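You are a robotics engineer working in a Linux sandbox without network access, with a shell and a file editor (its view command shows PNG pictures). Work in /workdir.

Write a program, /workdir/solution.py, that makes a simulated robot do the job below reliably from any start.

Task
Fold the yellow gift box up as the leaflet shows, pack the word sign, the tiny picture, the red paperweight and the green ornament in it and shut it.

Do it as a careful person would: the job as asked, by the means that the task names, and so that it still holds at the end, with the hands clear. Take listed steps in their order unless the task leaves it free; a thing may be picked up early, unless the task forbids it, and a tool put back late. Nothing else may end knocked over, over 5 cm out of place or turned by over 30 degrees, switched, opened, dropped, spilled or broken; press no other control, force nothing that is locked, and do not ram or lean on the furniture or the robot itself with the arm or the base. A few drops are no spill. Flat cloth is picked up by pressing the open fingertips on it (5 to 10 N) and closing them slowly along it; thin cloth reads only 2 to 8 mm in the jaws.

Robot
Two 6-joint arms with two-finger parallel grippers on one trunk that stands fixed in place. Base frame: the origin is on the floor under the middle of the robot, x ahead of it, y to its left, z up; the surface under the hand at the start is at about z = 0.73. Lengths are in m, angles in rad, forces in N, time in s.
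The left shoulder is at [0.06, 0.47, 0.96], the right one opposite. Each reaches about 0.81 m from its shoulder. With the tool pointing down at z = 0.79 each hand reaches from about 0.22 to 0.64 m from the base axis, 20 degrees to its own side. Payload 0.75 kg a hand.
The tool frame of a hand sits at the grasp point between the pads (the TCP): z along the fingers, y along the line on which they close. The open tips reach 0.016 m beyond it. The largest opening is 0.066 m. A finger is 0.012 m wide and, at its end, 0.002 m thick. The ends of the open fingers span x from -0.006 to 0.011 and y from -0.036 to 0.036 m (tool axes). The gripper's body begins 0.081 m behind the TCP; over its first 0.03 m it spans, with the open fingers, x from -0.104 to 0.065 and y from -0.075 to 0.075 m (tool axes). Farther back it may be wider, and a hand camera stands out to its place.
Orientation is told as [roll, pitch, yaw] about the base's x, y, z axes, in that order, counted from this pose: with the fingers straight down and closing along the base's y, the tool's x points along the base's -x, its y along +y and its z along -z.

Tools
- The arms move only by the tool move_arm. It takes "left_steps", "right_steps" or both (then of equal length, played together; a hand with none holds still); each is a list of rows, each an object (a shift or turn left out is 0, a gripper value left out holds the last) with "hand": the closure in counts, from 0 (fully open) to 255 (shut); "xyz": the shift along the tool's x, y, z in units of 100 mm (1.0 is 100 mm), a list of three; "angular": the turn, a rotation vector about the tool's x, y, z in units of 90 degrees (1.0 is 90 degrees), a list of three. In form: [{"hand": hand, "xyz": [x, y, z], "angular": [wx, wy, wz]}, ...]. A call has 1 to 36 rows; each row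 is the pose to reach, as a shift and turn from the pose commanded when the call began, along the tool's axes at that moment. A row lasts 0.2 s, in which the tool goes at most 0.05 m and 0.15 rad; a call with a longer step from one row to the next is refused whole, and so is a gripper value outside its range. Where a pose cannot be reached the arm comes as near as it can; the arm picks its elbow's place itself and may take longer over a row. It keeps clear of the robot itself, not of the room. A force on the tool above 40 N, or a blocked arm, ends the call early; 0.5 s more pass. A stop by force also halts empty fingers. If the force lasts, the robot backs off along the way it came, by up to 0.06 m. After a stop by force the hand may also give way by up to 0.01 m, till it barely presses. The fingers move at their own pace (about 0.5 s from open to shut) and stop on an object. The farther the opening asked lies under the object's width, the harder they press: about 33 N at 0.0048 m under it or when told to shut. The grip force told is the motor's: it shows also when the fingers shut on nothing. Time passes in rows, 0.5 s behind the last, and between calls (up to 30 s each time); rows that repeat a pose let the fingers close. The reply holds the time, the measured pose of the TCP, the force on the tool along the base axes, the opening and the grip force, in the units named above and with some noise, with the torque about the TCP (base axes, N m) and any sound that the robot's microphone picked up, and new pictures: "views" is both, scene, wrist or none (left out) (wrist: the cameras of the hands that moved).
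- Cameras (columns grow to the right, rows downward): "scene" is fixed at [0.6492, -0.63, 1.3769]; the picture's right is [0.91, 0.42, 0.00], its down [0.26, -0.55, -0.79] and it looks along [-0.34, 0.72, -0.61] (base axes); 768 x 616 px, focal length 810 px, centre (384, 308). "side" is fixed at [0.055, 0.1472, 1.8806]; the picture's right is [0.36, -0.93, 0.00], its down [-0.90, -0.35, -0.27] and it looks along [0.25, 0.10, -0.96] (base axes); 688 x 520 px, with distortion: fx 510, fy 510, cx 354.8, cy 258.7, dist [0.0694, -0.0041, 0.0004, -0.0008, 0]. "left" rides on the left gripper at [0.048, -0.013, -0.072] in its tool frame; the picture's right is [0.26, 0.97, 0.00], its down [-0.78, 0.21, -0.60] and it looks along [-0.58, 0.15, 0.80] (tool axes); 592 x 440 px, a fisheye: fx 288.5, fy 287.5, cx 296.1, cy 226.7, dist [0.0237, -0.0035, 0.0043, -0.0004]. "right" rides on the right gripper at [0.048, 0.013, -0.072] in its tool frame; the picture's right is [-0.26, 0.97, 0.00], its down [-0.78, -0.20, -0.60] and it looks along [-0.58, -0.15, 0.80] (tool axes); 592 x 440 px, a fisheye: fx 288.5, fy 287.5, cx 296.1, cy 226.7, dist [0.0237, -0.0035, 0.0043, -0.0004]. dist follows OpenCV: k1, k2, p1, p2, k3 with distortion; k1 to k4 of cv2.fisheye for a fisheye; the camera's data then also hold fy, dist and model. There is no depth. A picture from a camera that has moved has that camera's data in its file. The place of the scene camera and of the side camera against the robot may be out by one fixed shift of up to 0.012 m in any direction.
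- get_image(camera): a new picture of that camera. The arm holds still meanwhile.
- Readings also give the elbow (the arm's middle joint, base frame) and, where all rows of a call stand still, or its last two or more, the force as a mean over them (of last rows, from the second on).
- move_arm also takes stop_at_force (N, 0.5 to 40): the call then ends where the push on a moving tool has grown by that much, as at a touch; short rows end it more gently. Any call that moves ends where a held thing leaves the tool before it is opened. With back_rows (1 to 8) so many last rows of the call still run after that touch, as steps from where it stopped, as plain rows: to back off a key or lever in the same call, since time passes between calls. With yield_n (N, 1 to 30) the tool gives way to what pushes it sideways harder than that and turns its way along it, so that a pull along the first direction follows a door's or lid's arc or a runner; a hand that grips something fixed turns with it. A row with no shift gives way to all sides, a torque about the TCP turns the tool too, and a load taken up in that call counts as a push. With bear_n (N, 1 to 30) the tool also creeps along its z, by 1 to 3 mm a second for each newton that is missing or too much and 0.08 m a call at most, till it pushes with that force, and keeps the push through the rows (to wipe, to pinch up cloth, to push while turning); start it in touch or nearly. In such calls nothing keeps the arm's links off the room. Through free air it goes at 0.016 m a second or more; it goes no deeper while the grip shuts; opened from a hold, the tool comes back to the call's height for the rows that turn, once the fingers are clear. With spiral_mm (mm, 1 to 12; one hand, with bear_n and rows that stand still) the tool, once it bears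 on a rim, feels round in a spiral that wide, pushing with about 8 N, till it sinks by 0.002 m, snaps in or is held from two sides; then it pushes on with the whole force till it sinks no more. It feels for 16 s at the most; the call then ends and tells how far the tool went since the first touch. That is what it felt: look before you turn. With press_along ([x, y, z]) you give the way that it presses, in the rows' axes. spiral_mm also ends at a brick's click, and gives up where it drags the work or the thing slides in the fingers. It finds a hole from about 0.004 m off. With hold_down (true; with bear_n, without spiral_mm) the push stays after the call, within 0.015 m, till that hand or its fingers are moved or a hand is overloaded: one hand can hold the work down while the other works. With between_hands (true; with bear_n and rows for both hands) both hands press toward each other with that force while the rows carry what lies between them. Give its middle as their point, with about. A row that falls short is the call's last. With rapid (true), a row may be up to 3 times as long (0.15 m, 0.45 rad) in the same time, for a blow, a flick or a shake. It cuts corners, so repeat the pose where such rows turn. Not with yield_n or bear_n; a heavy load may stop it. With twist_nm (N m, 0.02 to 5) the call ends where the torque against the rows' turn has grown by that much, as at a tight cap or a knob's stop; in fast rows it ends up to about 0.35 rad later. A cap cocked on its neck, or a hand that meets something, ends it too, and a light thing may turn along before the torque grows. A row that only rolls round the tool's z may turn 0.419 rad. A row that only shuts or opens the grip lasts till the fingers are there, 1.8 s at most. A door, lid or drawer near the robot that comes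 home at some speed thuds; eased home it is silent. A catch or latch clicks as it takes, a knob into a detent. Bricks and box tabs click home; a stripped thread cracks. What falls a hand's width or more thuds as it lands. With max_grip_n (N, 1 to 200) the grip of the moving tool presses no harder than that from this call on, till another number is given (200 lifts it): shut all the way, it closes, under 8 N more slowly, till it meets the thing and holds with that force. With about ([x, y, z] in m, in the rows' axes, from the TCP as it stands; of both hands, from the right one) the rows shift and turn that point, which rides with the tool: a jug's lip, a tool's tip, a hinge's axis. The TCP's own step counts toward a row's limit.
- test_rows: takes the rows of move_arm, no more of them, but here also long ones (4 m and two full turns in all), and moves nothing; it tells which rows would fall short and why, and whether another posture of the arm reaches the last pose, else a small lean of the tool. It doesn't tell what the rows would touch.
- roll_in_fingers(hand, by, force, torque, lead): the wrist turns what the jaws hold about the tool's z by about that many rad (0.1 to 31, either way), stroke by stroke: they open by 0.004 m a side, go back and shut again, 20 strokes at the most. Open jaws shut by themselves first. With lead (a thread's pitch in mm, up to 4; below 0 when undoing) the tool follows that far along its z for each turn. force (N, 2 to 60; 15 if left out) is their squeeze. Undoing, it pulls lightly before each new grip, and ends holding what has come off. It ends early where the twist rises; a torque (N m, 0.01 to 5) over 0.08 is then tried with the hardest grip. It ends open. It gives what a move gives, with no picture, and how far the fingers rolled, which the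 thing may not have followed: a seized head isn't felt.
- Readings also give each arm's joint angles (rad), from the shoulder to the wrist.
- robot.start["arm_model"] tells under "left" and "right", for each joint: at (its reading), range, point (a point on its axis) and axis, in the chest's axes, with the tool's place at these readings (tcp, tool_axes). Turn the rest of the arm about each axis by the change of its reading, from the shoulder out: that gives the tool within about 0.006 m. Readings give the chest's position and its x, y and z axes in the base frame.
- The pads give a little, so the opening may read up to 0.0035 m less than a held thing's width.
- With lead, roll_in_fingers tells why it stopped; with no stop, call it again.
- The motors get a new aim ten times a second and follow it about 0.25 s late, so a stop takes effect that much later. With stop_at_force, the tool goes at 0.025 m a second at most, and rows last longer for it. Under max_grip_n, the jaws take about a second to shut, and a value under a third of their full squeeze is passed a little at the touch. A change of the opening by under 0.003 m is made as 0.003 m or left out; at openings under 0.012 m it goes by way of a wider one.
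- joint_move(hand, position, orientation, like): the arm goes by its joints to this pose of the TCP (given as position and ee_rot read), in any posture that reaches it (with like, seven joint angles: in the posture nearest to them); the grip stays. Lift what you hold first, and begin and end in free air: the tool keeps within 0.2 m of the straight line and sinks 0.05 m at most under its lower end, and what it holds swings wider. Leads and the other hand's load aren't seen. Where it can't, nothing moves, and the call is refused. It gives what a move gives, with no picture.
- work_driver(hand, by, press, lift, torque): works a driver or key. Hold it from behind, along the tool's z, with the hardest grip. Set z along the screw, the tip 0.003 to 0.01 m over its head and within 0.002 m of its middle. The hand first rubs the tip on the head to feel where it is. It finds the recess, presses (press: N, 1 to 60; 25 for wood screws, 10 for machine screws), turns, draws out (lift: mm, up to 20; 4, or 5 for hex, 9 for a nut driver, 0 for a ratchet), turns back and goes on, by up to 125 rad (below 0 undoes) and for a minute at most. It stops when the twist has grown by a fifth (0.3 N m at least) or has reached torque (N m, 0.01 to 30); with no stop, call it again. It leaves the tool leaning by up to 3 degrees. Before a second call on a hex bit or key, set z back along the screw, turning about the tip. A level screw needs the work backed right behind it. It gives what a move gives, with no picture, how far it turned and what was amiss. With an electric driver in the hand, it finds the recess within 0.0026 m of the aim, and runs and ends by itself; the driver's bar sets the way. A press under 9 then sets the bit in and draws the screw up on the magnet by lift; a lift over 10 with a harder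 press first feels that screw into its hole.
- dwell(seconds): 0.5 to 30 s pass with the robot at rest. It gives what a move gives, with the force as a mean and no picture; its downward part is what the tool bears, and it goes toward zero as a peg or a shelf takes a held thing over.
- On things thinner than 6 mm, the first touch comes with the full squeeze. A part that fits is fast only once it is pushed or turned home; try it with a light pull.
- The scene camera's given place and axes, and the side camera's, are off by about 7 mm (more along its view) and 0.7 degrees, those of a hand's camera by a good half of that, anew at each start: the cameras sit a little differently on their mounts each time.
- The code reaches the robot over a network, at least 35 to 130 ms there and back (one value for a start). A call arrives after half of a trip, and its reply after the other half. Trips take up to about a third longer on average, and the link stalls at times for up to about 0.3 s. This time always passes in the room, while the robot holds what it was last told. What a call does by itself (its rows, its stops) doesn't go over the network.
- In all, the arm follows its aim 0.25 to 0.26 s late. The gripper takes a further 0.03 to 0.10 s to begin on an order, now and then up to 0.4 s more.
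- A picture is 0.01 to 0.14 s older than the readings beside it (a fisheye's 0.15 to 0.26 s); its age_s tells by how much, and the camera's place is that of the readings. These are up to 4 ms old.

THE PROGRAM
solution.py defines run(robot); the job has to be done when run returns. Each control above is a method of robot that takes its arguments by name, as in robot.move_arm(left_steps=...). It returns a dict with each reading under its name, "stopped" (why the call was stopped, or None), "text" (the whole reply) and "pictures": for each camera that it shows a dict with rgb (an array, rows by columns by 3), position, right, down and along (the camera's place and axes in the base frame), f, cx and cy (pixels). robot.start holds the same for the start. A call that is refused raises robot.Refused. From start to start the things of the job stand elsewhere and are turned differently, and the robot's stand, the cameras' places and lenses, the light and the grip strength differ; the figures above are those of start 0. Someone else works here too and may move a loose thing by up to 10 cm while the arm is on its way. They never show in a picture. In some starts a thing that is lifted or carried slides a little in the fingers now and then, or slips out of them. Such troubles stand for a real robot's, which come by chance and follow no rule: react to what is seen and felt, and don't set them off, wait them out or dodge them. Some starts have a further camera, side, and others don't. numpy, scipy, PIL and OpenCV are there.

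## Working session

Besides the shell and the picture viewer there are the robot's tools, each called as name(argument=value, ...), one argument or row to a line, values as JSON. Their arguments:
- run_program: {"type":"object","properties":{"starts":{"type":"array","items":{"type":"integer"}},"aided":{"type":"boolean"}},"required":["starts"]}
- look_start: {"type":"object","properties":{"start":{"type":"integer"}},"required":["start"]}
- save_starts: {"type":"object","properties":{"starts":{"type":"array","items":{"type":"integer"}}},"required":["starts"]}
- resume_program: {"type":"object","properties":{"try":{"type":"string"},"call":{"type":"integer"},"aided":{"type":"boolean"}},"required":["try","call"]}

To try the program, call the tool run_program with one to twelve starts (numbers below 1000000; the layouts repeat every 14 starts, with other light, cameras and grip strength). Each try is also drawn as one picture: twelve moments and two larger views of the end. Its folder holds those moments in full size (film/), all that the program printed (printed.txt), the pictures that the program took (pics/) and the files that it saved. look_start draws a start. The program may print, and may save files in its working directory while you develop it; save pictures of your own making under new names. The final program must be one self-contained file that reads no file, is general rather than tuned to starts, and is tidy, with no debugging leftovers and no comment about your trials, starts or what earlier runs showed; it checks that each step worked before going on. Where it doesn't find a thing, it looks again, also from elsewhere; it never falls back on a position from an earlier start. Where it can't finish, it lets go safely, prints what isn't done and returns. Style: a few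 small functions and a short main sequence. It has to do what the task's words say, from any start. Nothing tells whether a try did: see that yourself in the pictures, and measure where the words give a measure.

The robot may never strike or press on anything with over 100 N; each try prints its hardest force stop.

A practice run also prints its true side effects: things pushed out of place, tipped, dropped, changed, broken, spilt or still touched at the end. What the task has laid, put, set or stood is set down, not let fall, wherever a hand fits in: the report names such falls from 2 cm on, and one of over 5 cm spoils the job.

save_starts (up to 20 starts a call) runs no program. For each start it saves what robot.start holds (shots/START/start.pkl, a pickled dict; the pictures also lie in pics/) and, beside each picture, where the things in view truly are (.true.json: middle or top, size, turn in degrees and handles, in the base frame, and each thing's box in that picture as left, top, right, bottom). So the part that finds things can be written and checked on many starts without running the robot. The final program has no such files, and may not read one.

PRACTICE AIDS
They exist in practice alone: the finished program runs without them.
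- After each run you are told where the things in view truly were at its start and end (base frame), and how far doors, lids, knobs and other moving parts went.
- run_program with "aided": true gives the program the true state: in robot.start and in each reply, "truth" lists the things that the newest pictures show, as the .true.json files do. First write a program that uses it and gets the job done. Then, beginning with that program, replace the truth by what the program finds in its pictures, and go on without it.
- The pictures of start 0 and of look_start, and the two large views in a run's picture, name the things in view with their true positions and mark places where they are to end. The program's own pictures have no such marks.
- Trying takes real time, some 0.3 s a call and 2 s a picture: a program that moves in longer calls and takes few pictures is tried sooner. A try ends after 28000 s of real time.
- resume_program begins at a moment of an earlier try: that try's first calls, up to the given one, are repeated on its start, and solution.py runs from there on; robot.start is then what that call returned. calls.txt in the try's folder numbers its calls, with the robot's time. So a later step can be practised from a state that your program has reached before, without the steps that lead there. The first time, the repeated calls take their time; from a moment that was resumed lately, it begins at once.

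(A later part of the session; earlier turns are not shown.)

```bash
cd /workdir && ls && wc -l src/*.py box.py && cat build.py
```

```text
__pycache__
booktest.py
box.py
build.py
calls.py
core.py
dev.py
dev2.py
dry.py
geo.py
item.py
lay.py
lib.py
lifttest.py
mont.py
off.py
old
ops.py
ov.py
ov2.py
pack.py
pics
plot.py
rig.py
runs
scan.py
scan2.py
see.py
shots
sol_tuck.py
solution.py
src
start0
t10.py
t11.py
t12.py
t13.py
t5.py
t6.py
t7.py
t8.py
t9.py
tables.pkl
track.py
   131 src/p1.py
   237 src/p2.py
   132 src/p3.py
   264 src/p4.py
    81 src/p5.py
   308 src/p6.py
   203 src/p7.py
   301 src/p8.py
    56 src/p9.py
  1713 box.py
  3426 total
import glob
open('/workdir/box.py','w').write(''.join(open(f).read() for f in sorted(glob.glob('/workdir/src/p*.py'))).rstrip()+'\n')
```

```bash
cd /workdir && cat src/p1.py src/p2.py
```

```text
"""Folds the gift box as its leaflet shows, packs the four gifts in it and shuts it.

Poses are 4x4 matrices in the base frame, in m. Points on the box, the gifts and the fingers are in mm,
and crease angles in degrees. The box's frame lies under the middle of its base, with y towards the lid.
"""
import re
from collections import namedtuple
from contextlib import suppress
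from itertools import product

import cv2
import numpy as np
from numpy.linalg import inv, norm
from scipy.ndimage import distance_transform_edt, gaussian_filter, gaussian_filter1d, map_coordinates, maximum_filter1d
from scipy.spatial import cKDTree
from scipy.spatial.transform import Rotation

X, Y, Z = np.eye(3)
TABLE = 0.73


class Trouble(Exception):
    """Something did not go as planned."""


# ---------------------------------------------------------------- geometry

def sin(degrees):
    return np.sin(np.radians(degrees))


def cos(degrees):
    return np.cos(np.radians(degrees))


def unit(v):
    return np.asarray(v, float) / norm(v)


def turn(axis, degrees):
    """The rotation about a unit axis."""
    K = np.array([[0, -axis[2], axis[1]], [axis[2], 0, -axis[0]], [-axis[1], axis[0], 0]])
    return np.eye(3) + sin(degrees) * K + (1 - cos(degrees)) * K @ K


def rotvec(R):
    return Rotation.from_matrix(R).as_rotvec()


def pose(position, axes=np.eye(3)):
    T = np.eye(4)
    T[:3, :3], T[:3, 3] = axes, position
    return T


def twist(six):
    return pose(six[:3], Rotation.from_rotvec(six[3:]).as_matrix())


def apply(T, points):
    return np.asarray(points) @ T[:3, :3].T + T[:3, 3]


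def moved(T, mm):
    return pose(np.asarray(mm) / 1000) @ T


def backed(T, mm):
    """The tool's pose drawn back along its fingers."""
    return moved(T, -T[:3, 2] * mm)


def blend(A, B, share):
    step = Rotation.from_rotvec(share * rotvec(A[:3, :3].T @ B[:3, :3])).as_matrix()
    return pose(A[:3, 3] * (1 - share) + B[:3, 3] * share, A[:3, :3] @ step)


def gap(A, B):
    """The distance (m) and the angle (rad) between two poses."""
    return norm(A[:3, 3] - B[:3, 3]), norm(rotvec(A[:3, :3].T @ B[:3, :3]))


def aim(fingers, back):
    """Tool axes with the fingers along one direction and the hand's bulky side towards another."""
    z = unit(fingers)
    x = -unit(back - (back @ z) * z)
    return np.array([x, np.cross(z, x), z]).T


def lean(way, tilt, back=None):
    """Tool axes with the fingers tilted from straight down towards a level direction."""
    return aim(unit(way) * sin(tilt) - Z * cos(tilt), way if back is None else back)


def block(*spans, step=12):
    """Points on the faces of a cuboid."""
    axes = [np.linspace(low, high, int((high - low) / step) + 2) for low, high in spans]
    points = np.stack(np.meshgrid(*axes), -1).reshape(-1, 3)
    return points[((points == points.min(0)) | (points == points.max(0))).any(1)]


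def cloud(*parts):
    return cKDTree(np.vstack([np.zeros(3), *parts]))


def distance(things, points):
    """How near (mm, 60 at the most) the points come to a cloud."""
    return min(things.query(points, distance_upper_bound=0.06)[0].min(), 0.06) * 1000


class Frame:
    """A frame that lies on the table."""

    def __init__(self, x, y, yaw):
        self.x, self.y, self.yaw = x, y, yaw
        self.T = pose([x, y, TABLE], turn(Z, yaw))

    def point(self, mm):
        return apply(self.T, np.asarray(mm) / 1000)

    def way(self, v):
        return self.T[:3, :3] @ v

    def local(self, points):
        return apply(inv(self.T), points) * 1000

    def tool(self, mm, axes, finger):
        """The tool's pose, with these axes, that puts a point of the fingers at a point of the frame."""
        return self.T @ pose((np.asarray(mm) - axes @ finger) / 1000, axes)


# ---------------------------------------------------------------- the arms

HANDS = {'left': -1, 'right': 1}
DOWN = np.diag([-1.0, 1, -1])
OPEN = 66
TIP = np.array([0, 0, 16.0])
LIMITS = np.array([[-3.04, 3.04], [-1.8, 1.22], [0.45, 3.1], [-3.04, 3.04], [0.03, 2.19], [-3.04, 3.04]])
STIFFNESS = np.array([70, 280, 330, 32, 130, 30.0])  # N m per rad
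# How far the joints stay behind their orders (rad), as a constant and per m of reach.
SAG = np.array([[0, 22, -13, 0, 8, 0], [0, -60, 35, 0, -20, 0]]) / 1000
DEADBAND = np.array([[1.4, 3.5, 7.5, 3.7, 3.2, 1.5], [0, 23, 0, 0, 0, 0]]) / 1000
# The robot's own shelf lies behind this x and below this z.
SHELF = 0.175, 0.85
FINGER = np.array([(x * (6 + 21 * min(t, 1)), y, 16 - 64 * t) for t in np.arange(0, 1.45, 0.12)
                   for x in (-1, 0, 1) for y in (4 * min(t, 1), 2 + 26 * min(t, 1))])
PALM = np.vstack([block((-22, 18), (-77, 77), (-100, -75)), block((-40, 22), (-32, 32), (-230, -100), step=16),
                  block((-120, -40), (-23, 23), (-140, -96), step=16), block((18, 65), (-22, 22), (-95, -70), step=16)])
FOREARM = np.array([(cos(a), sin(a)) for a in range(0, 360, 45)]) * 0.03


def wrapped(angle):
    return (angle + np.pi) % (2 * np.pi) - np.pi


def toe(axes, across=0.0):
    """The lowest point of the shut fingertips, or of the one whose inner face is that far from the middle."""
    return np.array([-6 * np.clip(axes[2, 0] * 20, -1, 1), across or -2 * np.clip(axes[2, 1] * 5, -1, 1), 16])


def fingertip(axes, way, opening):
    """The tip of the finger that lies towards a direction."""
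    return np.array([0, opening / 2 * np.sign(axes[:, 1] @ way), 16])


class Arm:
    """One arm: its shape, its errors, where it is, and what it must be told to get somewhere."""

    def __init__(self, name, reply):
        self.name, self.side = name, HANDS[name]
        self.shoulder = np.array([0.06, -0.47 * self.side, 0.96])
        self.offset, self.mount = np.zeros((2, 6))  # errors of the joints' readings and of the camera's place
        self.bias, self.sag, self.heading, self.load = np.zeros((4, 6))
        self.read(reply)
        self.command, self.goal, self.grip, self.astray = self.reading, self.q, OPEN, False

    def read(self, reply):
        name = self.name
        self.reading = pose(reply[name + '_position'], Rotation.from_euler('xyz', reply[name + '_ee_rot']).as_matrix() @ DOWN)
        self.opening = reply[name + '_opening'] * 1000
        self.q = np.delete(reply[name + '_joint angles'], 2)
        try:
            finer = self.joints(self.reading, self.q)
        except Trouble:
            return
        if np.abs(finer - self.q).max() < 0.01:
            self.q = finer

    def chain(self, q):
        """The tool's pose at these joint angles, a point on each joint's axis, and the axes."""
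        place, R, points, axes = self.shoulder, np.eye(3), [], []
        roll = Z * self.side
        for axis, angle, link in zip((roll, Y, Y, roll, Y, roll), np.degrees(q), (0 * Z, X * 0.06 + Z * 0.3, Z * 0.3, 0 * Z, 0 * Z, Z * 0.2)):
            points.append(place)
            axes.append(R @ axis)
            R = R @ turn(axis, angle)
            place = place + R @ link
        return pose(place, R), np.array(points), np.array(axes)

    def joints(self, T, near=None):
        """The joint angles that give a pose."""
        wrist = T[:3, 3] - 0.2 * T[:3, 2] - self.shoulder
        far, upper, bend = norm(wrist), np.hypot(0.06, 0.3), np.arctan2(0.06, 0.3)
        if far > upper + 0.299:
            raise Trouble('the %s hand does not reach' % self.name)
        swing = np.arctan2(wrist[1], wrist[0])
        lift = np.arctan2(norm(wrist[:2]), wrist[2]) - np.arccos((upper ** 2 + far ** 2 - 0.09) / (2 * upper * far)) - bend
        elbow = np.pi - np.arccos((upper ** 2 + 0.09 - far ** 2) / (0.6 * upper)) + bend
        M = (turn(Z, np.degrees(swing)) @ turn(Y, np.degrees(lift + elbow))).T @ T[:3, :3]
        first, pitch, last = np.arctan2(M[1, 2], M[0, 2]), np.arccos(np.clip(M[2, 2], -1, 1)), np.arctan2(M[2, 1], -M[2, 0])
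        postures = [np.array([self.side * swing, lift, elbow, self.side * wrapped(first + flip), pitch * np.cos(flip),
                              self.side * wrapped(last + flip)]) for flip in (0, np.pi)]
        return postures[0] if near is None else min(postures, key=lambda q: np.abs(wrapped(q - near)).sum())

    @property
    def pose(self):
        return self.chain(self.q + self.offset)[0]

    def point(self, finger):
        return apply(self.pose, np.asarray(finger) / 1000)

    def hull(self, q=None, opening=None):
        """Points on both fingers, the palm and the forearm; as they stand now, unless told otherwise."""
        T, points, axes = self.chain(self.q + self.offset if q is None else q)
        finger = FINGER + Y * (self.opening if opening is None else opening) / 2
        forearm = np.linspace(points[2], points[3], 14)[:, None] + FOREARM @ [axes[2], np.cross(axes[2], axes[3])]
        return [apply(T, part / 1000) for part in (finger, finger * (1, -1, 1), PALM)] + [forearm.reshape(-1, 3)]

    def sweep(self, poses, opening):
        """The arm's hulls at the poses, and the room (mm) left to its limits, the table and the shelf."""
        try:
            Q = np.array([self.joints(T) for T in poses])
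        except Trouble:
            return None, -np.inf
        slack = min((Q - LIMITS[:, 0]).min(), (LIMITS[:, 1] - Q).min(), 1.5 - np.abs(np.diff(Q, axis=0)).max(initial=0))
        if slack < 0:
            return None, -np.inf
        hulls = np.array([np.vstack(self.hull(q, opening)) for q in Q])
        shelf = np.maximum(hulls[..., 0] - SHELF[0], hulls[..., 2] - SHELF[1]).min()
        return hulls, min(slack * 150, shelf * 1000, (hulls[:, 2 * len(FINGER):, 2].min() - TABLE) * 1000)

    def orders(self, poses, forces=None, finger=TIP):
        """Joint orders that take the true tool through the poses while a point of the fingers exerts the forces."""
        q, before, orders = self.q if forces is None else self.goal, self.load, []
        for i, T in enumerate(poses):
            last, q = q, self.joints(T, q + self.offset) - self.offset
            _, points, axes = self.chain(q)
            if forces is None:
                self.load = before * max(0, 1 - (i + 1) / min(3, len(poses)))
            else:
                self.load = np.cross(axes, apply(T, finger / 1000) - points) @ forces[i] / STIFFNESS
            reach = np.array([1, norm((points[4] - points[0])[:2])])
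            self.heading = np.clip(self.heading + (q - last) / 0.0012, -1, 1)
            self.sag = reach @ SAG + self.bias
            orders.append(q + self.load + self.sag + self.heading * (reach @ DEADBAND))
        self.goal = q
        return orders

    def row(self, T):
        step = inv(self.command) @ T
        return dict(hand=int(round(255 * (1 - self.grip / OPEN))), xyz=(step[:3, 3] * 10).tolist(),
                    angular=(rotvec(step[:3, :3]) / (np.pi / 2)).tolist())


class Rig:
    """Moves both arms."""

    def __init__(self, robot):
        self.robot, self.heard, self.slipped = robot, '', False
        self.left, self.right = self.arms = [Arm(name, robot.start) for name in HANDS]

    def other(self, arm):
        return self.right if arm is self.left else self.left

    def call(self, control, **arguments):
        try:
            reply = getattr(self.robot, control)(**arguments)
        except self.robot.Refused as refusal:
            raise Trouble('a move was refused: %s' % refusal)
        self.heard += ' '.join(re.findall('heard: .*', reply['text']))
        if control != 'get_image':
            for arm in self.arms:
                arm.read(reply)
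        return reply

    def play(self, orders, **options):
        """Sends joint orders, {arm: [q, ...]}, as rows."""
        rows, last = [], {arm: arm.command for arm in orders}
        for i in range(max(map(len, orders.values()))):
            new = {arm: arm.chain(Q[min(i, len(Q) - 1)])[0] for arm, Q in orders.items()}
            count = int(max(max(np.divide(gap(last[arm], new[arm]), (0.048, 0.145))) for arm in orders)) + 1
            rows += [{arm: blend(last[arm], new[arm], (k + 1) / count) for arm in orders} for k in range(count)]
            last = new
        while rows:
            sent, rows = rows[:36], rows[36:]
            reply = self.call('move_arm', **{arm.name + '_steps': [arm.row(row[arm]) for row in sent] for arm in orders}, **options)
            for arm in orders:
                arm.command = sent[-1][arm]
            rows = self.unplayed(reply, sent) + rows

    def unplayed(self, reply, sent):
        """The rows that are to be sent again because a call ended early."""
        if 'out of reach' in reply['text']:
            for arm in sent[0]:
                arm.command, arm.load, arm.astray = arm.chain(arm.q + arm.sag)[0], np.zeros(6), True
            raise Trouble('a hand fell short')
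        if not reply['stopped']:
            return []
        for arm in self.arms:
            if arm in sent[0]:
                arm.command, arm.load = arm.reading, np.zeros(6)
            else:
                arm.astray = True
        if 'left the tool' not in reply['stopped']:
            raise Trouble('a hand was stopped by force')
        self.slipped = True
        rest = sent[int(re.search(r'row (\d+)', reply['stopped']).group(1)) - 1:]
        return [{arm: blend(arm.command, T, share) for arm, T in rest[0].items()} for share in (0.33, 0.67)] + rest

    def go(self, arm, *poses, step=15, grip=None, rest=1, free=True, **options):
        """Moves along straight lines, step mm to a row. Where the hand ends free, the miss corrects later orders."""
        path = [arm.pose]
        for T in poses:
            last = path[-1]
            count = max(1, int(np.ceil(max(np.divide(gap(last, T), (step / 1000, min(0.1, step * 0.008)))) - 1e-6)))
            path += [blend(last, T, (i + 1) / count) for i in range(count)]
        if step > 6:
            path[-1:] = [blend(*path[-2:], share) for share in (0.6, 0.9, 1)]
        if grip is not None:
            arm.grip = min(grip, OPEN)
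        start, Q = arm.q, arm.orders(path[1:])
        self.play({arm: Q + Q[-1:] * rest}, **options)
        miss = arm.goal - arm.q
        if free and rest and np.abs(miss).max() < 0.03:
            arm.bias = arm.bias + miss * np.where(np.abs(arm.q - start) > 0.004, 0.45, 0.15)

    def bear(self, arm, poses, forces, finger=TIP, **options):
        """Moves a row to a pose, with the forces."""
        Q = arm.orders(poses, forces, finger)
        self.play({arm: Q + Q[-1:]}, **options)

    def regain(self, arm):
        """Gives an arm whose command is in doubt a known one again."""
        arm.astray = False
        self.call('joint_move', hand=arm.name, position=arm.command[:3, 3].tolist(), like=np.insert(arm.q, 2, 0).tolist(),
                  orientation=Rotation.from_matrix(arm.command[:3, :3] @ DOWN).as_euler('xyz').tolist())

    def wait(self, seconds):
        self.call('dwell', seconds=seconds)


class Strut:
    """A hand that keeps its place along one direction by pushing as hard as that takes."""

    def __init__(self, arm, finger, way):
        self.arm, self.finger, self.way, self.force, self.target = arm, finger, way, 0.0, None

    def orders(self, T, extra=0):
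        self.target = apply(T, self.finger / 1000)
        return self.arm.orders([T] * 3, [self.way * self.force + extra] * 3, self.finger)

    def learn(self):
        _, points, axes = self.arm.chain(self.arm.q)
        place = self.arm.point(self.finger)
        give = ((np.cross(axes, place - points) @ self.way) ** 2 / STIFFNESS).sum()
        self.force = np.clip(self.force + 0.8 * ((self.target - place) @ self.way) / give, 0, 14)
```

```bash
cd /workdir && cat src/p3.py src/p4.py
```

```text
# ---------------------------------------------------------------- the box

CARD = 3.0
Panel = namedtuple('Panel', 'parent crease way outline')


def make_panels():
    """The flat blank: each panel's parent, a point of its crease, the way it extends from there, and its outline."""
    middle = {
        'base': (None, (0, 0), Y, [(85.5, -70.6), (85.5, 70.6)]),
        'front': ('base', (0, -70.6), -Y, [(85.5, -70.6), (85.5, -109.5)]),
        'top': ('front', (0, -109.5), -Y, [(82.5, -109.5), (82.3, -116.4)]),
        'inner': ('top', (0, -116.4), -Y, [(82.3, -116.4), (81.3, -154.9), (65.5, -154.9), (63, -157.4), (31.5, -157.4), (29, -154.9)]),
        'back': ('base', (0, 70.6), Y, [(85.5, 70.6), (85.5, 109.7)]),
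        'lid': ('back', (0, 109.7), Y, [(81.2, 109.7), (81.2, 241)]),
        'tuck': ('lid', (0, 241), Y, [(76.2, 241), (65.3, 273)])}
    paired = {
        'side': ('base', (85.5, 0), X, [(85.5, -67.2), (125, -67.2), (125, 67.2), (85.5, 67.2)]),
        'front ear': ('%s side', (0, -67.2), -Y, [(88.5, -67.2), (88.5, -117.9), (113.6, -117.9), (123, -97), (123, -67.2)]),
        'back ear': ('%s side', (0, 67.2), Y, [(88.5, 67.2), (88.5, 114.4), (113.2, 114.4), (123, 94), (123, 67.2)]),
        'wing': ('lid', (81.2, 0), X, [(81.2, 115), (90.8, 118.5), (100.1, 128.2), (107.1, 139.4), (112.5, 151.5), (112.5, 223.4), (81.2, 235.7)])}
    panels = {name: Panel(parent, np.array([*crease, CARD / 2]), way, np.array(half + [(-x, y) for x, y in half[::-1]]))
              for name, (parent, crease, way, half) in middle.items()}
    for (hand, s), (name, (parent, crease, way, outline)) in product(HANDS.items(), paired.items()):
        panels[hand + ' ' + name] = Panel(parent.replace('%s', hand), np.array([*crease, CARD / 2]) * (s, 1, 1), way * (s, 1, 1),
                                          np.array(outline) * (s, 1))
    return panels


PANELS = make_panels()
NAMES = list(PANELS)
SIDES = 'right side', 'left side'


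def make_edges():
    """Points on all edges of both faces: their panel, place, direction, way into the panel, and crease (-1 on a cut edge)."""
    rows = []
    for name, panel in PANELS.items():
        spin = np.sign(cv2.contourArea(np.float32(panel.outline), True))
        for a, b in zip(panel.outline, np.roll(panel.outline, -1, 0)):
            along = np.r_[unit(b - a), 0]
            for p in np.linspace(a, b, 2 * int(np.ceil(norm(b - a) / 4)) + 1)[1::2]:
                joined = [other for other in NAMES if other != name
                          and cv2.pointPolygonTest(np.float32(PANELS[other].outline), tuple(p), True) > -0.2]
                crease = NAMES.index(name if joined[0] == panel.parent else joined[0]) if joined else -1
                rows += [(NAMES.index(name), (*p, z), along, spin * np.cross(Z, along), crease) for z in (0, CARD)]
    return [np.array(column) for column in zip(*rows)]


OWNER, FLAT, ALONG, INWARD, CREASE = make_edges()
STENCILS = [cv2.erode(cv2.fillPoly(np.zeros((600, 600), np.uint8), [np.int32((panel.outline + 300) * 8 + 0.5)], 1, shift=3),
                      np.ones((2, 2), np.uint8)) for panel in PANELS.values()]


def folded(angles):
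    """Where each panel is (mm, box frame) at these crease angles."""
    places = {'base': np.eye(4)}
    for name in NAMES[1:]:
        parent, crease, way, _ = PANELS[name]
        R = turn(np.cross(way, Z), angles.get(name, 0))
        places[name] = places[parent] @ pose(crease - R @ crease, R)
    return places


def side_of(name):
    return HANDS.get(name.split()[0], 0)


class Box(Frame):
    """Where the box lies and how far each of its creases is folded."""

    def __init__(self, x, y, yaw, angles):
        super().__init__(x, y, yaw)
        self.angles = {**dict.fromkeys(NAMES, 0), **angles}

    def bent(self, angles):
        return Box(self.x, self.y, self.yaw, {**self.angles, **angles})

    def at(self, x, y, yaw):
        return Box(x, y, yaw, self.angles)

    def edges(self, shift=0.0):
        """The edge points, shifted along their edges, and which of them show as edges."""
        places = np.array(list(folded(self.angles).values()))[OWNER]
        bend = np.array([self.angles[name] for name in NAMES] + [0])[CREASE]
        flat = FLAT + shift * ALONG + INWARD * (FLAT[:, 2] / 2 * np.tan(np.radians(np.clip(bend, 0, 120)) / 2))[:, None]
        return self.point(np.einsum('nij,nj->ni', places[:, :3, :3], flat) + places[:, :3, 3]), (CREASE < 0) | (bend > 25)

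    def faces(self):
        """The outlines of both faces of each panel."""
        return [self.point(apply(M, np.insert(panel.outline, 2, z, 1)))
                for M, panel in zip(folded(self.angles).values(), PANELS.values()) for z in (0, CARD)]

    def standing(self, spared=()):
        """Points on what stands up from the table, leaving out the spared panels."""
        points = self.edges()[0]
        return points[(points[:, 2] > TABLE + 0.012) & ~np.isin(OWNER, [NAMES.index(name) for name in spared])]

    def in_sight(self, eye, points):
        """Which of the points no panel hides from the eye."""
        seen = np.ones(len(points), bool)
        for M, stencil in zip(folded(self.angles).values(), STENCILS):
            start, ends = apply(inv(M), self.local(points)), apply(inv(M), self.local(eye))
            t = (CARD / 2 - start[:, 2]) / (ends[2] - start[:, 2] + 1e-9)
            u, v = np.clip((start + t[:, None] * (ends - start))[:, :2] + 300.5, 0, 599).astype(int).T
            seen &= ~((t > 0) & (t < 1) & (stencil[v, u] > 0))
        return seen

    def tipped(self, y, degrees):
        """The move that tips the box about its line at y, so that the other end rises."""
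        T = self.T @ pose(Y * y / 1000)
        return T @ pose(0, turn(X, -np.sign(y) * degrees)) @ inv(T)


class Flap:
    """A flap whose parent lies on the table, seen at one place along its crease."""

    def __init__(self, name, along):
        panel = PANELS[name]
        self.inward, self.along = -panel.way, np.abs(np.cross(Z, panel.way))
        self.crease = panel.crease + self.along * along
        self.length = ((panel.outline - panel.crease[:2]) @ panel.way[:2]).max()

    def out(self, angle):
        """The way from the crease to the free edge."""
        return Z * sin(angle) - self.inward * cos(angle)

    def under(self, angle, radius):
        """A point of the face that lay on the table."""
        return self.crease + self.out(angle) * radius - self.out(angle + 90) * CARD / 2


# ---------------------------------------------------------------- seeing the box

def sample(image, uv, outside=0.0):
    if image.ndim == 3:
        return np.stack([sample(layer, uv, outside) for layer in np.moveaxis(image, -1, 0)], -1)
    return map_coordinates(image, [uv[..., 1], uv[..., 0]], order=1, cval=outside)


def painted(shape, polygons):
    image = np.zeros(shape, np.uint8)
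    for polygon in polygons:
        cv2.fillPoly(image, [np.int32(np.clip(polygon, -3e3, 3e3) * 8 + 0.5)], 1, shift=3)
    return image


def convex(points):
    return cv2.convexHull(np.float32(points))[:, 0]


def square(size):
    return np.ones((size, size), np.uint8)


class View:
    """A picture. In it, card is 1 on yellow card, -1 off it and 0 where it is too dark; clear is 0 on the robot's hands."""

    def __init__(self, picture, arms, arm=None):
        self.picture, self.arm = picture, arm
        u, _, v = np.linalg.svd(np.array([picture['right'], picture['down'], picture['along']]).T)
        self.told = pose(picture['position'], u @ v)
        if arm:
            self.q, self.held = arm.q, inv(arm.reading) @ self.told
        self.smooth = gaussian_filter(np.float32(picture['rgb']), (0.7, 0.7, 0))
        self.mark_hands(arms)
        self.mark_card()
        self.mark_tones()

    def camera(self, errors=None):
        if not self.arm:
            return self.told
        offset, mount = (self.arm.offset, self.arm.mount) if errors is None else errors
        return self.arm.chain(self.q + offset)[0] @ twist(mount) @ self.held

    def project(self, points, camera=None):
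        x, y, z = np.moveaxis(apply(inv(self.camera() if camera is None else camera), points), -1, 0)
        picture, k = self.picture, self.picture.get('dist')
        if picture.get('model') == 'fisheye':
            r = np.hypot(x, y) + 1e-12
            angle = np.minimum(np.arctan2(r, z), 1.75)
            u, v = np.array([x, y]) * angle * np.polyval([*k[::-1], 1], angle ** 2) / r
        else:
            u, v = np.array([x, y]) / np.maximum(z, 1e-3)
            if k is not None:
                u, v = np.array([u, v]) * np.polyval([k[4], k[1], k[0], 1], np.minimum(u * u + v * v, 2))
        return np.stack([picture['cx'] + picture['f'] * u, picture['cy'] + picture.get('fy', picture['f']) * v], -1)

    def mark_hands(self, arms):
        ahead = inv(self.camera())
        parts = [part[apply(ahead, part)[:, 2] > 0.005] for arm in arms for part in arm.hull()[:2 if arm is self.arm else 4]]
        hidden = painted(self.smooth.shape[:2], [convex(self.project(part)) for part in parts if len(part)])
        self.clear = 1.0 - cv2.dilate(hidden, square(13))

    def mark_card(self):
        red, green, blue = np.moveaxis(self.smooth + 8, -1, 0)
        self.yellow, warm = np.log(green / blue), np.log(red / green)
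        tint = self.yellow - warm
        bright = tint[green > 0.75 * np.percentile(green, 90)]
        wood = np.median(np.r_[0.1, bright[(bright > 0) & (bright < 0.27)]])
        card = np.median(np.r_[0.6, bright[bright > wood + 0.12]])
        self.card = np.where((tint > wood + np.clip(0.45 * (card - wood), 0.07, 0.22)) & (warm > -0.1), 1.0, -1.0) * (green > 62)
        near = cv2.dilate(np.uint8(self.card > 0), square(11)) * self.clear
        light = np.log(self.smooth + 20)
        self.slopes = [np.stack(np.gradient(layer)[::-1], -1) * near[..., None]
                       for layer in (light[..., 1] / 0.025, (light[..., 1] - light[..., 2]) / 0.02)]

    def mark_tones(self):
        """Redness, blueness and brightness, with the table's wood as the standard."""
        red, green, blue = np.moveaxis(np.log(self.smooth + 12), -1, 0)
        tones = np.stack([red - green, blue - green, green], -1)
        wood = (self.card < 0) & (red > blue) & (np.abs(red - green - 0.1) < 0.2)
        wood &= green >= np.median(np.r_[0, green[wood]])
        self.tones = tones - np.median(np.vstack([tones[wood], (0.14, -0.2, 5.3)]), 0) + (0.14, -0.2, 0)

    def outline(self):
        """Points on the outline of the card, and their outward normals."""
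        slope = np.stack(np.gradient(self.yellow)[::-1], -1)
        size = norm(slope, axis=-1)
        v, u = np.nonzero((size > 0.02) & (self.card != 0))
        p, n, peak = np.c_[u, v], -slope[v, u] / size[v, u, None], size[v, u]
        before, after = sample(size, p - n), sample(size, p + n)
        keep = (peak >= before) & (peak > after) & (sample(self.card, p - 3 * n) > 0.9)
        keep &= (sample(self.card, p + 3 * n) < -0.9) & (sample(self.card, p + 5 * n) < -0.9)
        p = p + n * (0.5 * (before - after) / np.minimum(before - 2 * peak + after, -1e-6))[:, None]
        return p[keep][::3], n[keep][::3]

    def cover(self, box):
        return painted(self.card.shape, [self.project(face) for face in box.faces()]).astype(float)

    def edges(self, box):
        """The edge points of the box that should show: their numbers, pixels and normals."""
        points, real = box.edges()
        uv = self.project(points)
        along = self.project(box.edges(1.0)[0]) - uv
        size = norm(along, axis=1)
        index = np.nonzero(real & box.in_sight(self.camera()[:3, 3], points) & (sample(self.clear, uv) > 0.5) & (size > 0.15))[0]
        return index, uv[index], along[index, ::-1] * (1, -1) / size[index, None]

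    def evidence(self, uv, normals, reach):
        """How much each pixel along the normals looks like an edge, from 0 to 1."""
        line = uv[:, None] + np.arange(-reach, reach + 1)[:, None] * normals[:, None]
        size = np.sqrt(sum((sample(slope, line) * normals[:, None]).sum(-1) ** 2 for slope in self.slopes))
        return (size / np.hypot(1, maximum_filter1d(size, 7))) ** 2

    def support(self, box):
        """How much the picture bears out each edge point that should show, from 0 to 1."""
        return self.evidence(*self.edges(box)[1:], 4)[:, 3:6].max(1)


def ground(cell):
    x, y = np.meshgrid(np.arange(-0.1, 0.95, cell), np.arange(-0.65, 0.75, cell))
    return np.stack([x, y, np.full_like(x, TABLE)], -1)


def search(box, views, yaws):
    """The place, anywhere on the table, where the box best covers the card in the views."""
    grid, best = ground(0.005), (-np.inf, box)
    seen = [np.float32(sample(view.card * view.clear, view.project(grid))) for view in views]
    for yaw in yaws:
        score, faces = 0, box.at(box.x, box.y, yaw).faces()
        for view, card in zip(views, seen):
            eye = view.camera()[:3, 3]
            shadows = [eye + (face - eye) * (TABLE - eye[2]) / np.minimum(face[:, 2:] - eye[2], -0.03) for face in faces]
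            shape = painted((131, 131), [(shadow[:, :2] - (box.x, box.y)) / 0.005 + 65 for shadow in shadows])
            score = score + cv2.filter2D(card, -1, np.float32(shape), borderType=cv2.BORDER_CONSTANT)
        if score.max() > best[0]:
            best = score.max(), box.at(*grid.reshape(-1, 3)[score.argmax(), :2], yaw)
    return best[1]


def pair_outlines(box, view, found, radius):
    """Matches points found on the card's outline with edge points of the box: their numbers, the pixels and the normals."""
    index, uv, normals = view.edges(box)
    cover = view.cover(box)
    ahead, behind = (sample(cover, uv + s * normals, 1) for s in (2, -2))
    outer = (np.minimum(ahead, behind) < 0.3) & (np.abs(ahead - behind) > 0.5)
    normals = (normals * np.sign(behind - ahead)[:, None])[outer]
    reach = 2.5 * radius + 8
    miss, k = cKDTree(np.c_[uv[outer], normals * reach]).query(np.c_[found[0], found[1] * reach])
    return index[outer][k[miss < reach]], found[0][miss < reach], normals[k[miss < reach]]


def calibrate(box, views, arms, radii):
    """Fits the flat blank's place and the arms' errors to its outline in the views. Gives it and the share of points that fit."""
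    sigma = np.r_[0.01, 0.01, 3, ([0.01, 0.02, 0.02, 0.04, 0.04, 0.04] + [0.004] * 3 + [0.007] * 3) * len(arms)]
    mean = np.r_[box.x, box.y, box.yaw, np.zeros(12 * len(arms))]
    x = np.r_[0, 0, 0, np.ravel([(arm.offset, arm.mount) for arm in arms])] / sigma
    outlines = [view.outline() for view in views]

    def unpack(x):
        values = mean + x * sigma
        return box.at(*values[:3]), dict(zip(arms, values[3:].reshape(-1, 2, 6)))

    def misses(x):
        blank, errors = unpack(x)
        points = blank.edges()[0]
        return np.concatenate([((view.project(points[index], view.camera(errors[view.arm])) - uv) * normals).sum(1)
                               for view, (index, uv, normals) in zip(views, pairs)])

    for radius in radii:
        pairs = [pair_outlines(unpack(x)[0], view, found, radius) for view, found in zip(views, outlines)]
        for _ in range(3):
            r = misses(x)
            J = np.array([misses(x + 1e-3 * step) - r for step in np.eye(len(x))]).T / 1e-3
            weight = 1 / (1 + (2 * r / radius) ** 2) / (1.5 * radius) ** 2
            x = x - np.linalg.solve(J.T @ (J * weight[:, None]) + np.eye(len(x)), J.T @ (weight * r) + x)
        for arm, errors in unpack(x)[1].items():
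            arm.offset, arm.mount = errors
    good = np.abs(misses(x)) < 1.5
    return unpack(x)[0], good.sum() / max(len(good), 100 * len(views))


def track(box, views, creases=(), spreads=(1, 0.5, 0.15)):
    """The place near the box's, and the angles of these creases, that put its edges best on those in the views."""
    sigma = np.r_[0.012, 0.012, 3, [12] * len(creases)]
    mean = np.r_[box.x, box.y, box.yaw, [box.angles[name] for name in creases]]
    x, random = np.zeros(len(sigma)), np.random.default_rng(0)

    def made(x):
        values = mean + x * sigma
        return box.at(*values[:3]).bent(dict(zip(creases, values[3:])))

    for spread in spreads:
        reach, nudged = int(8 + 50 * spread), np.array([made(x + 0.02 * step).edges()[0] for step in np.eye(len(x))])
        shown = [(view, *view.edges(made(x))) for view in views]
        J = np.hstack([((view.project(nudged[:, index]) - uv) * normals).sum(-1) / 0.02 for view, index, uv, normals in shown])
        evidence = np.vstack([view.evidence(uv, normals, reach) for view, _, uv, normals in shown])
        centre, scatter = np.zeros(len(x)), np.eye(len(x)) * spread ** 2
        for blur in np.geomspace(max(5 * spread, 1), 0.7, 7):
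            steps = random.multivariate_normal(centre, scatter, 600)
            table = np.pad(gaussian_filter1d(evidence, blur), ((0, 0), (1, 1)))
            score = table[np.arange(len(table)), np.clip(steps @ J + reach + 1.5, 0, 2 * reach + 2).astype(int)].sum(1)
            best = steps[np.argsort(2 / blur * ((x + steps) ** 2).sum(1) - score)[:40]]
            centre, scatter = best.mean(0), np.cov(best.T) * 1.3 + 1e-6 * np.eye(len(x))
        x = x + centre
    return made(x)


def agreement(box, views):
    """How well the box explains the views: its edges lie on edges, and it covers the card."""
    return sum((view.support(box) - 0.4).sum() + (view.cover(box) * view.card * view.clear).sum() / 120 for view in views)


def certainty(box, views):
    """The share of the box's edges that the views bear out."""
    support = np.concatenate([view.support(box) for view in views])
    return support.sum() / max(len(support), 200)


def recognise(box, views, spans):
    """The box's place near where it was, and the angles of some creases, each near a span, as the views show them."""
    box = track(box, views)
    for name, span in spans.items():
        angles = np.arange(min(span) - 20, max(span) + 21, 5)
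        box = max([box] + [box.bent({name: angle}) for angle in angles], key=lambda guess: agreement(guess, views))
    return track(box, views, list(spans), (0.5, 0.15))


class Table:
    """The table from above: its top, the board with the gifts, and points on that and on anything tall."""

    def __init__(self, views):
        self.grid, layers = ground(0.005), []
        for view in views:
            uv, rays = view.project(self.grid), apply(inv(view.camera()), self.grid)
            shown = (sample(view.clear, uv) > 0.5) & (rays[..., 2] > 0.42 * norm(rays, axis=-1))
            layers.append(np.ma.array(sample(view.tones, uv), mask=np.dstack([~shown] * 3)))
        _, blue, light = np.moveaxis(np.ma.median(np.ma.stack(layers), 0).filled(-9), -1, 0)
        top = max(self.patches((blue < -0.12) & (light > -0.6)), key=np.count_nonzero, default=light > -9)
        inside = (self.depth(top) > 7) & (self.grid[..., 0] > SHELF[0] + 0.03)
        tall = self.patches(inside & (blue > -0.12) & (light > -0.35))
        board = min(self.patches(inside & (light < -0.4)), key=lambda patch: abs(patch.sum() - 1700), default=top & False)
        self.margin, self.free, self.board = self.depth(top), -self.depth(np.any([board, *tall], 0)), self.grid[board]
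        self.low = [self.board + Z * 0.008, self.grid[self.depth(board) > 17] + Z * 0.033]
        self.tall = [self.grid[patch & (self.depth(patch) < 6)][::2] + Z * z for patch in tall for z in np.arange(0, 0.33, 0.012)]

    @staticmethod
    def patches(mask):
        """The larger connected parts of a mask, filled out to convex ones."""
        count, labels = cv2.connectedComponents(cv2.morphologyEx(np.uint8(mask), cv2.MORPH_OPEN, square(3)))
        parts = [np.argwhere(labels == k)[:, ::-1] for k in range(1, count)]
        return [painted(mask.shape, [convex(part)]) > 0 for part in parts if len(part) > 150]

    @staticmethod
    def depth(patch):
        """How far (mm) each cell lies inside a patch; below zero outside it."""
        return 5 * (distance_transform_edt(patch) - distance_transform_edt(~patch))

    def room_for(self, box):
        """The room (mm) that the box has there, from the table's edge, the things on it and the shelf."""
        corners = box.point(np.insert(PANELS['base'].outline, 2, 0, 1))
        rooms = [sample(layer, (points - self.grid[0, 0])[:, :2] / 0.005).min() for layer, points in ((self.margin, corners), (self.free, box.edges()[0]))]
        return min(*rooms, (box.standing()[:, 0].min(initial=1) - SHELF[0] + 0.015) * 1000)
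```

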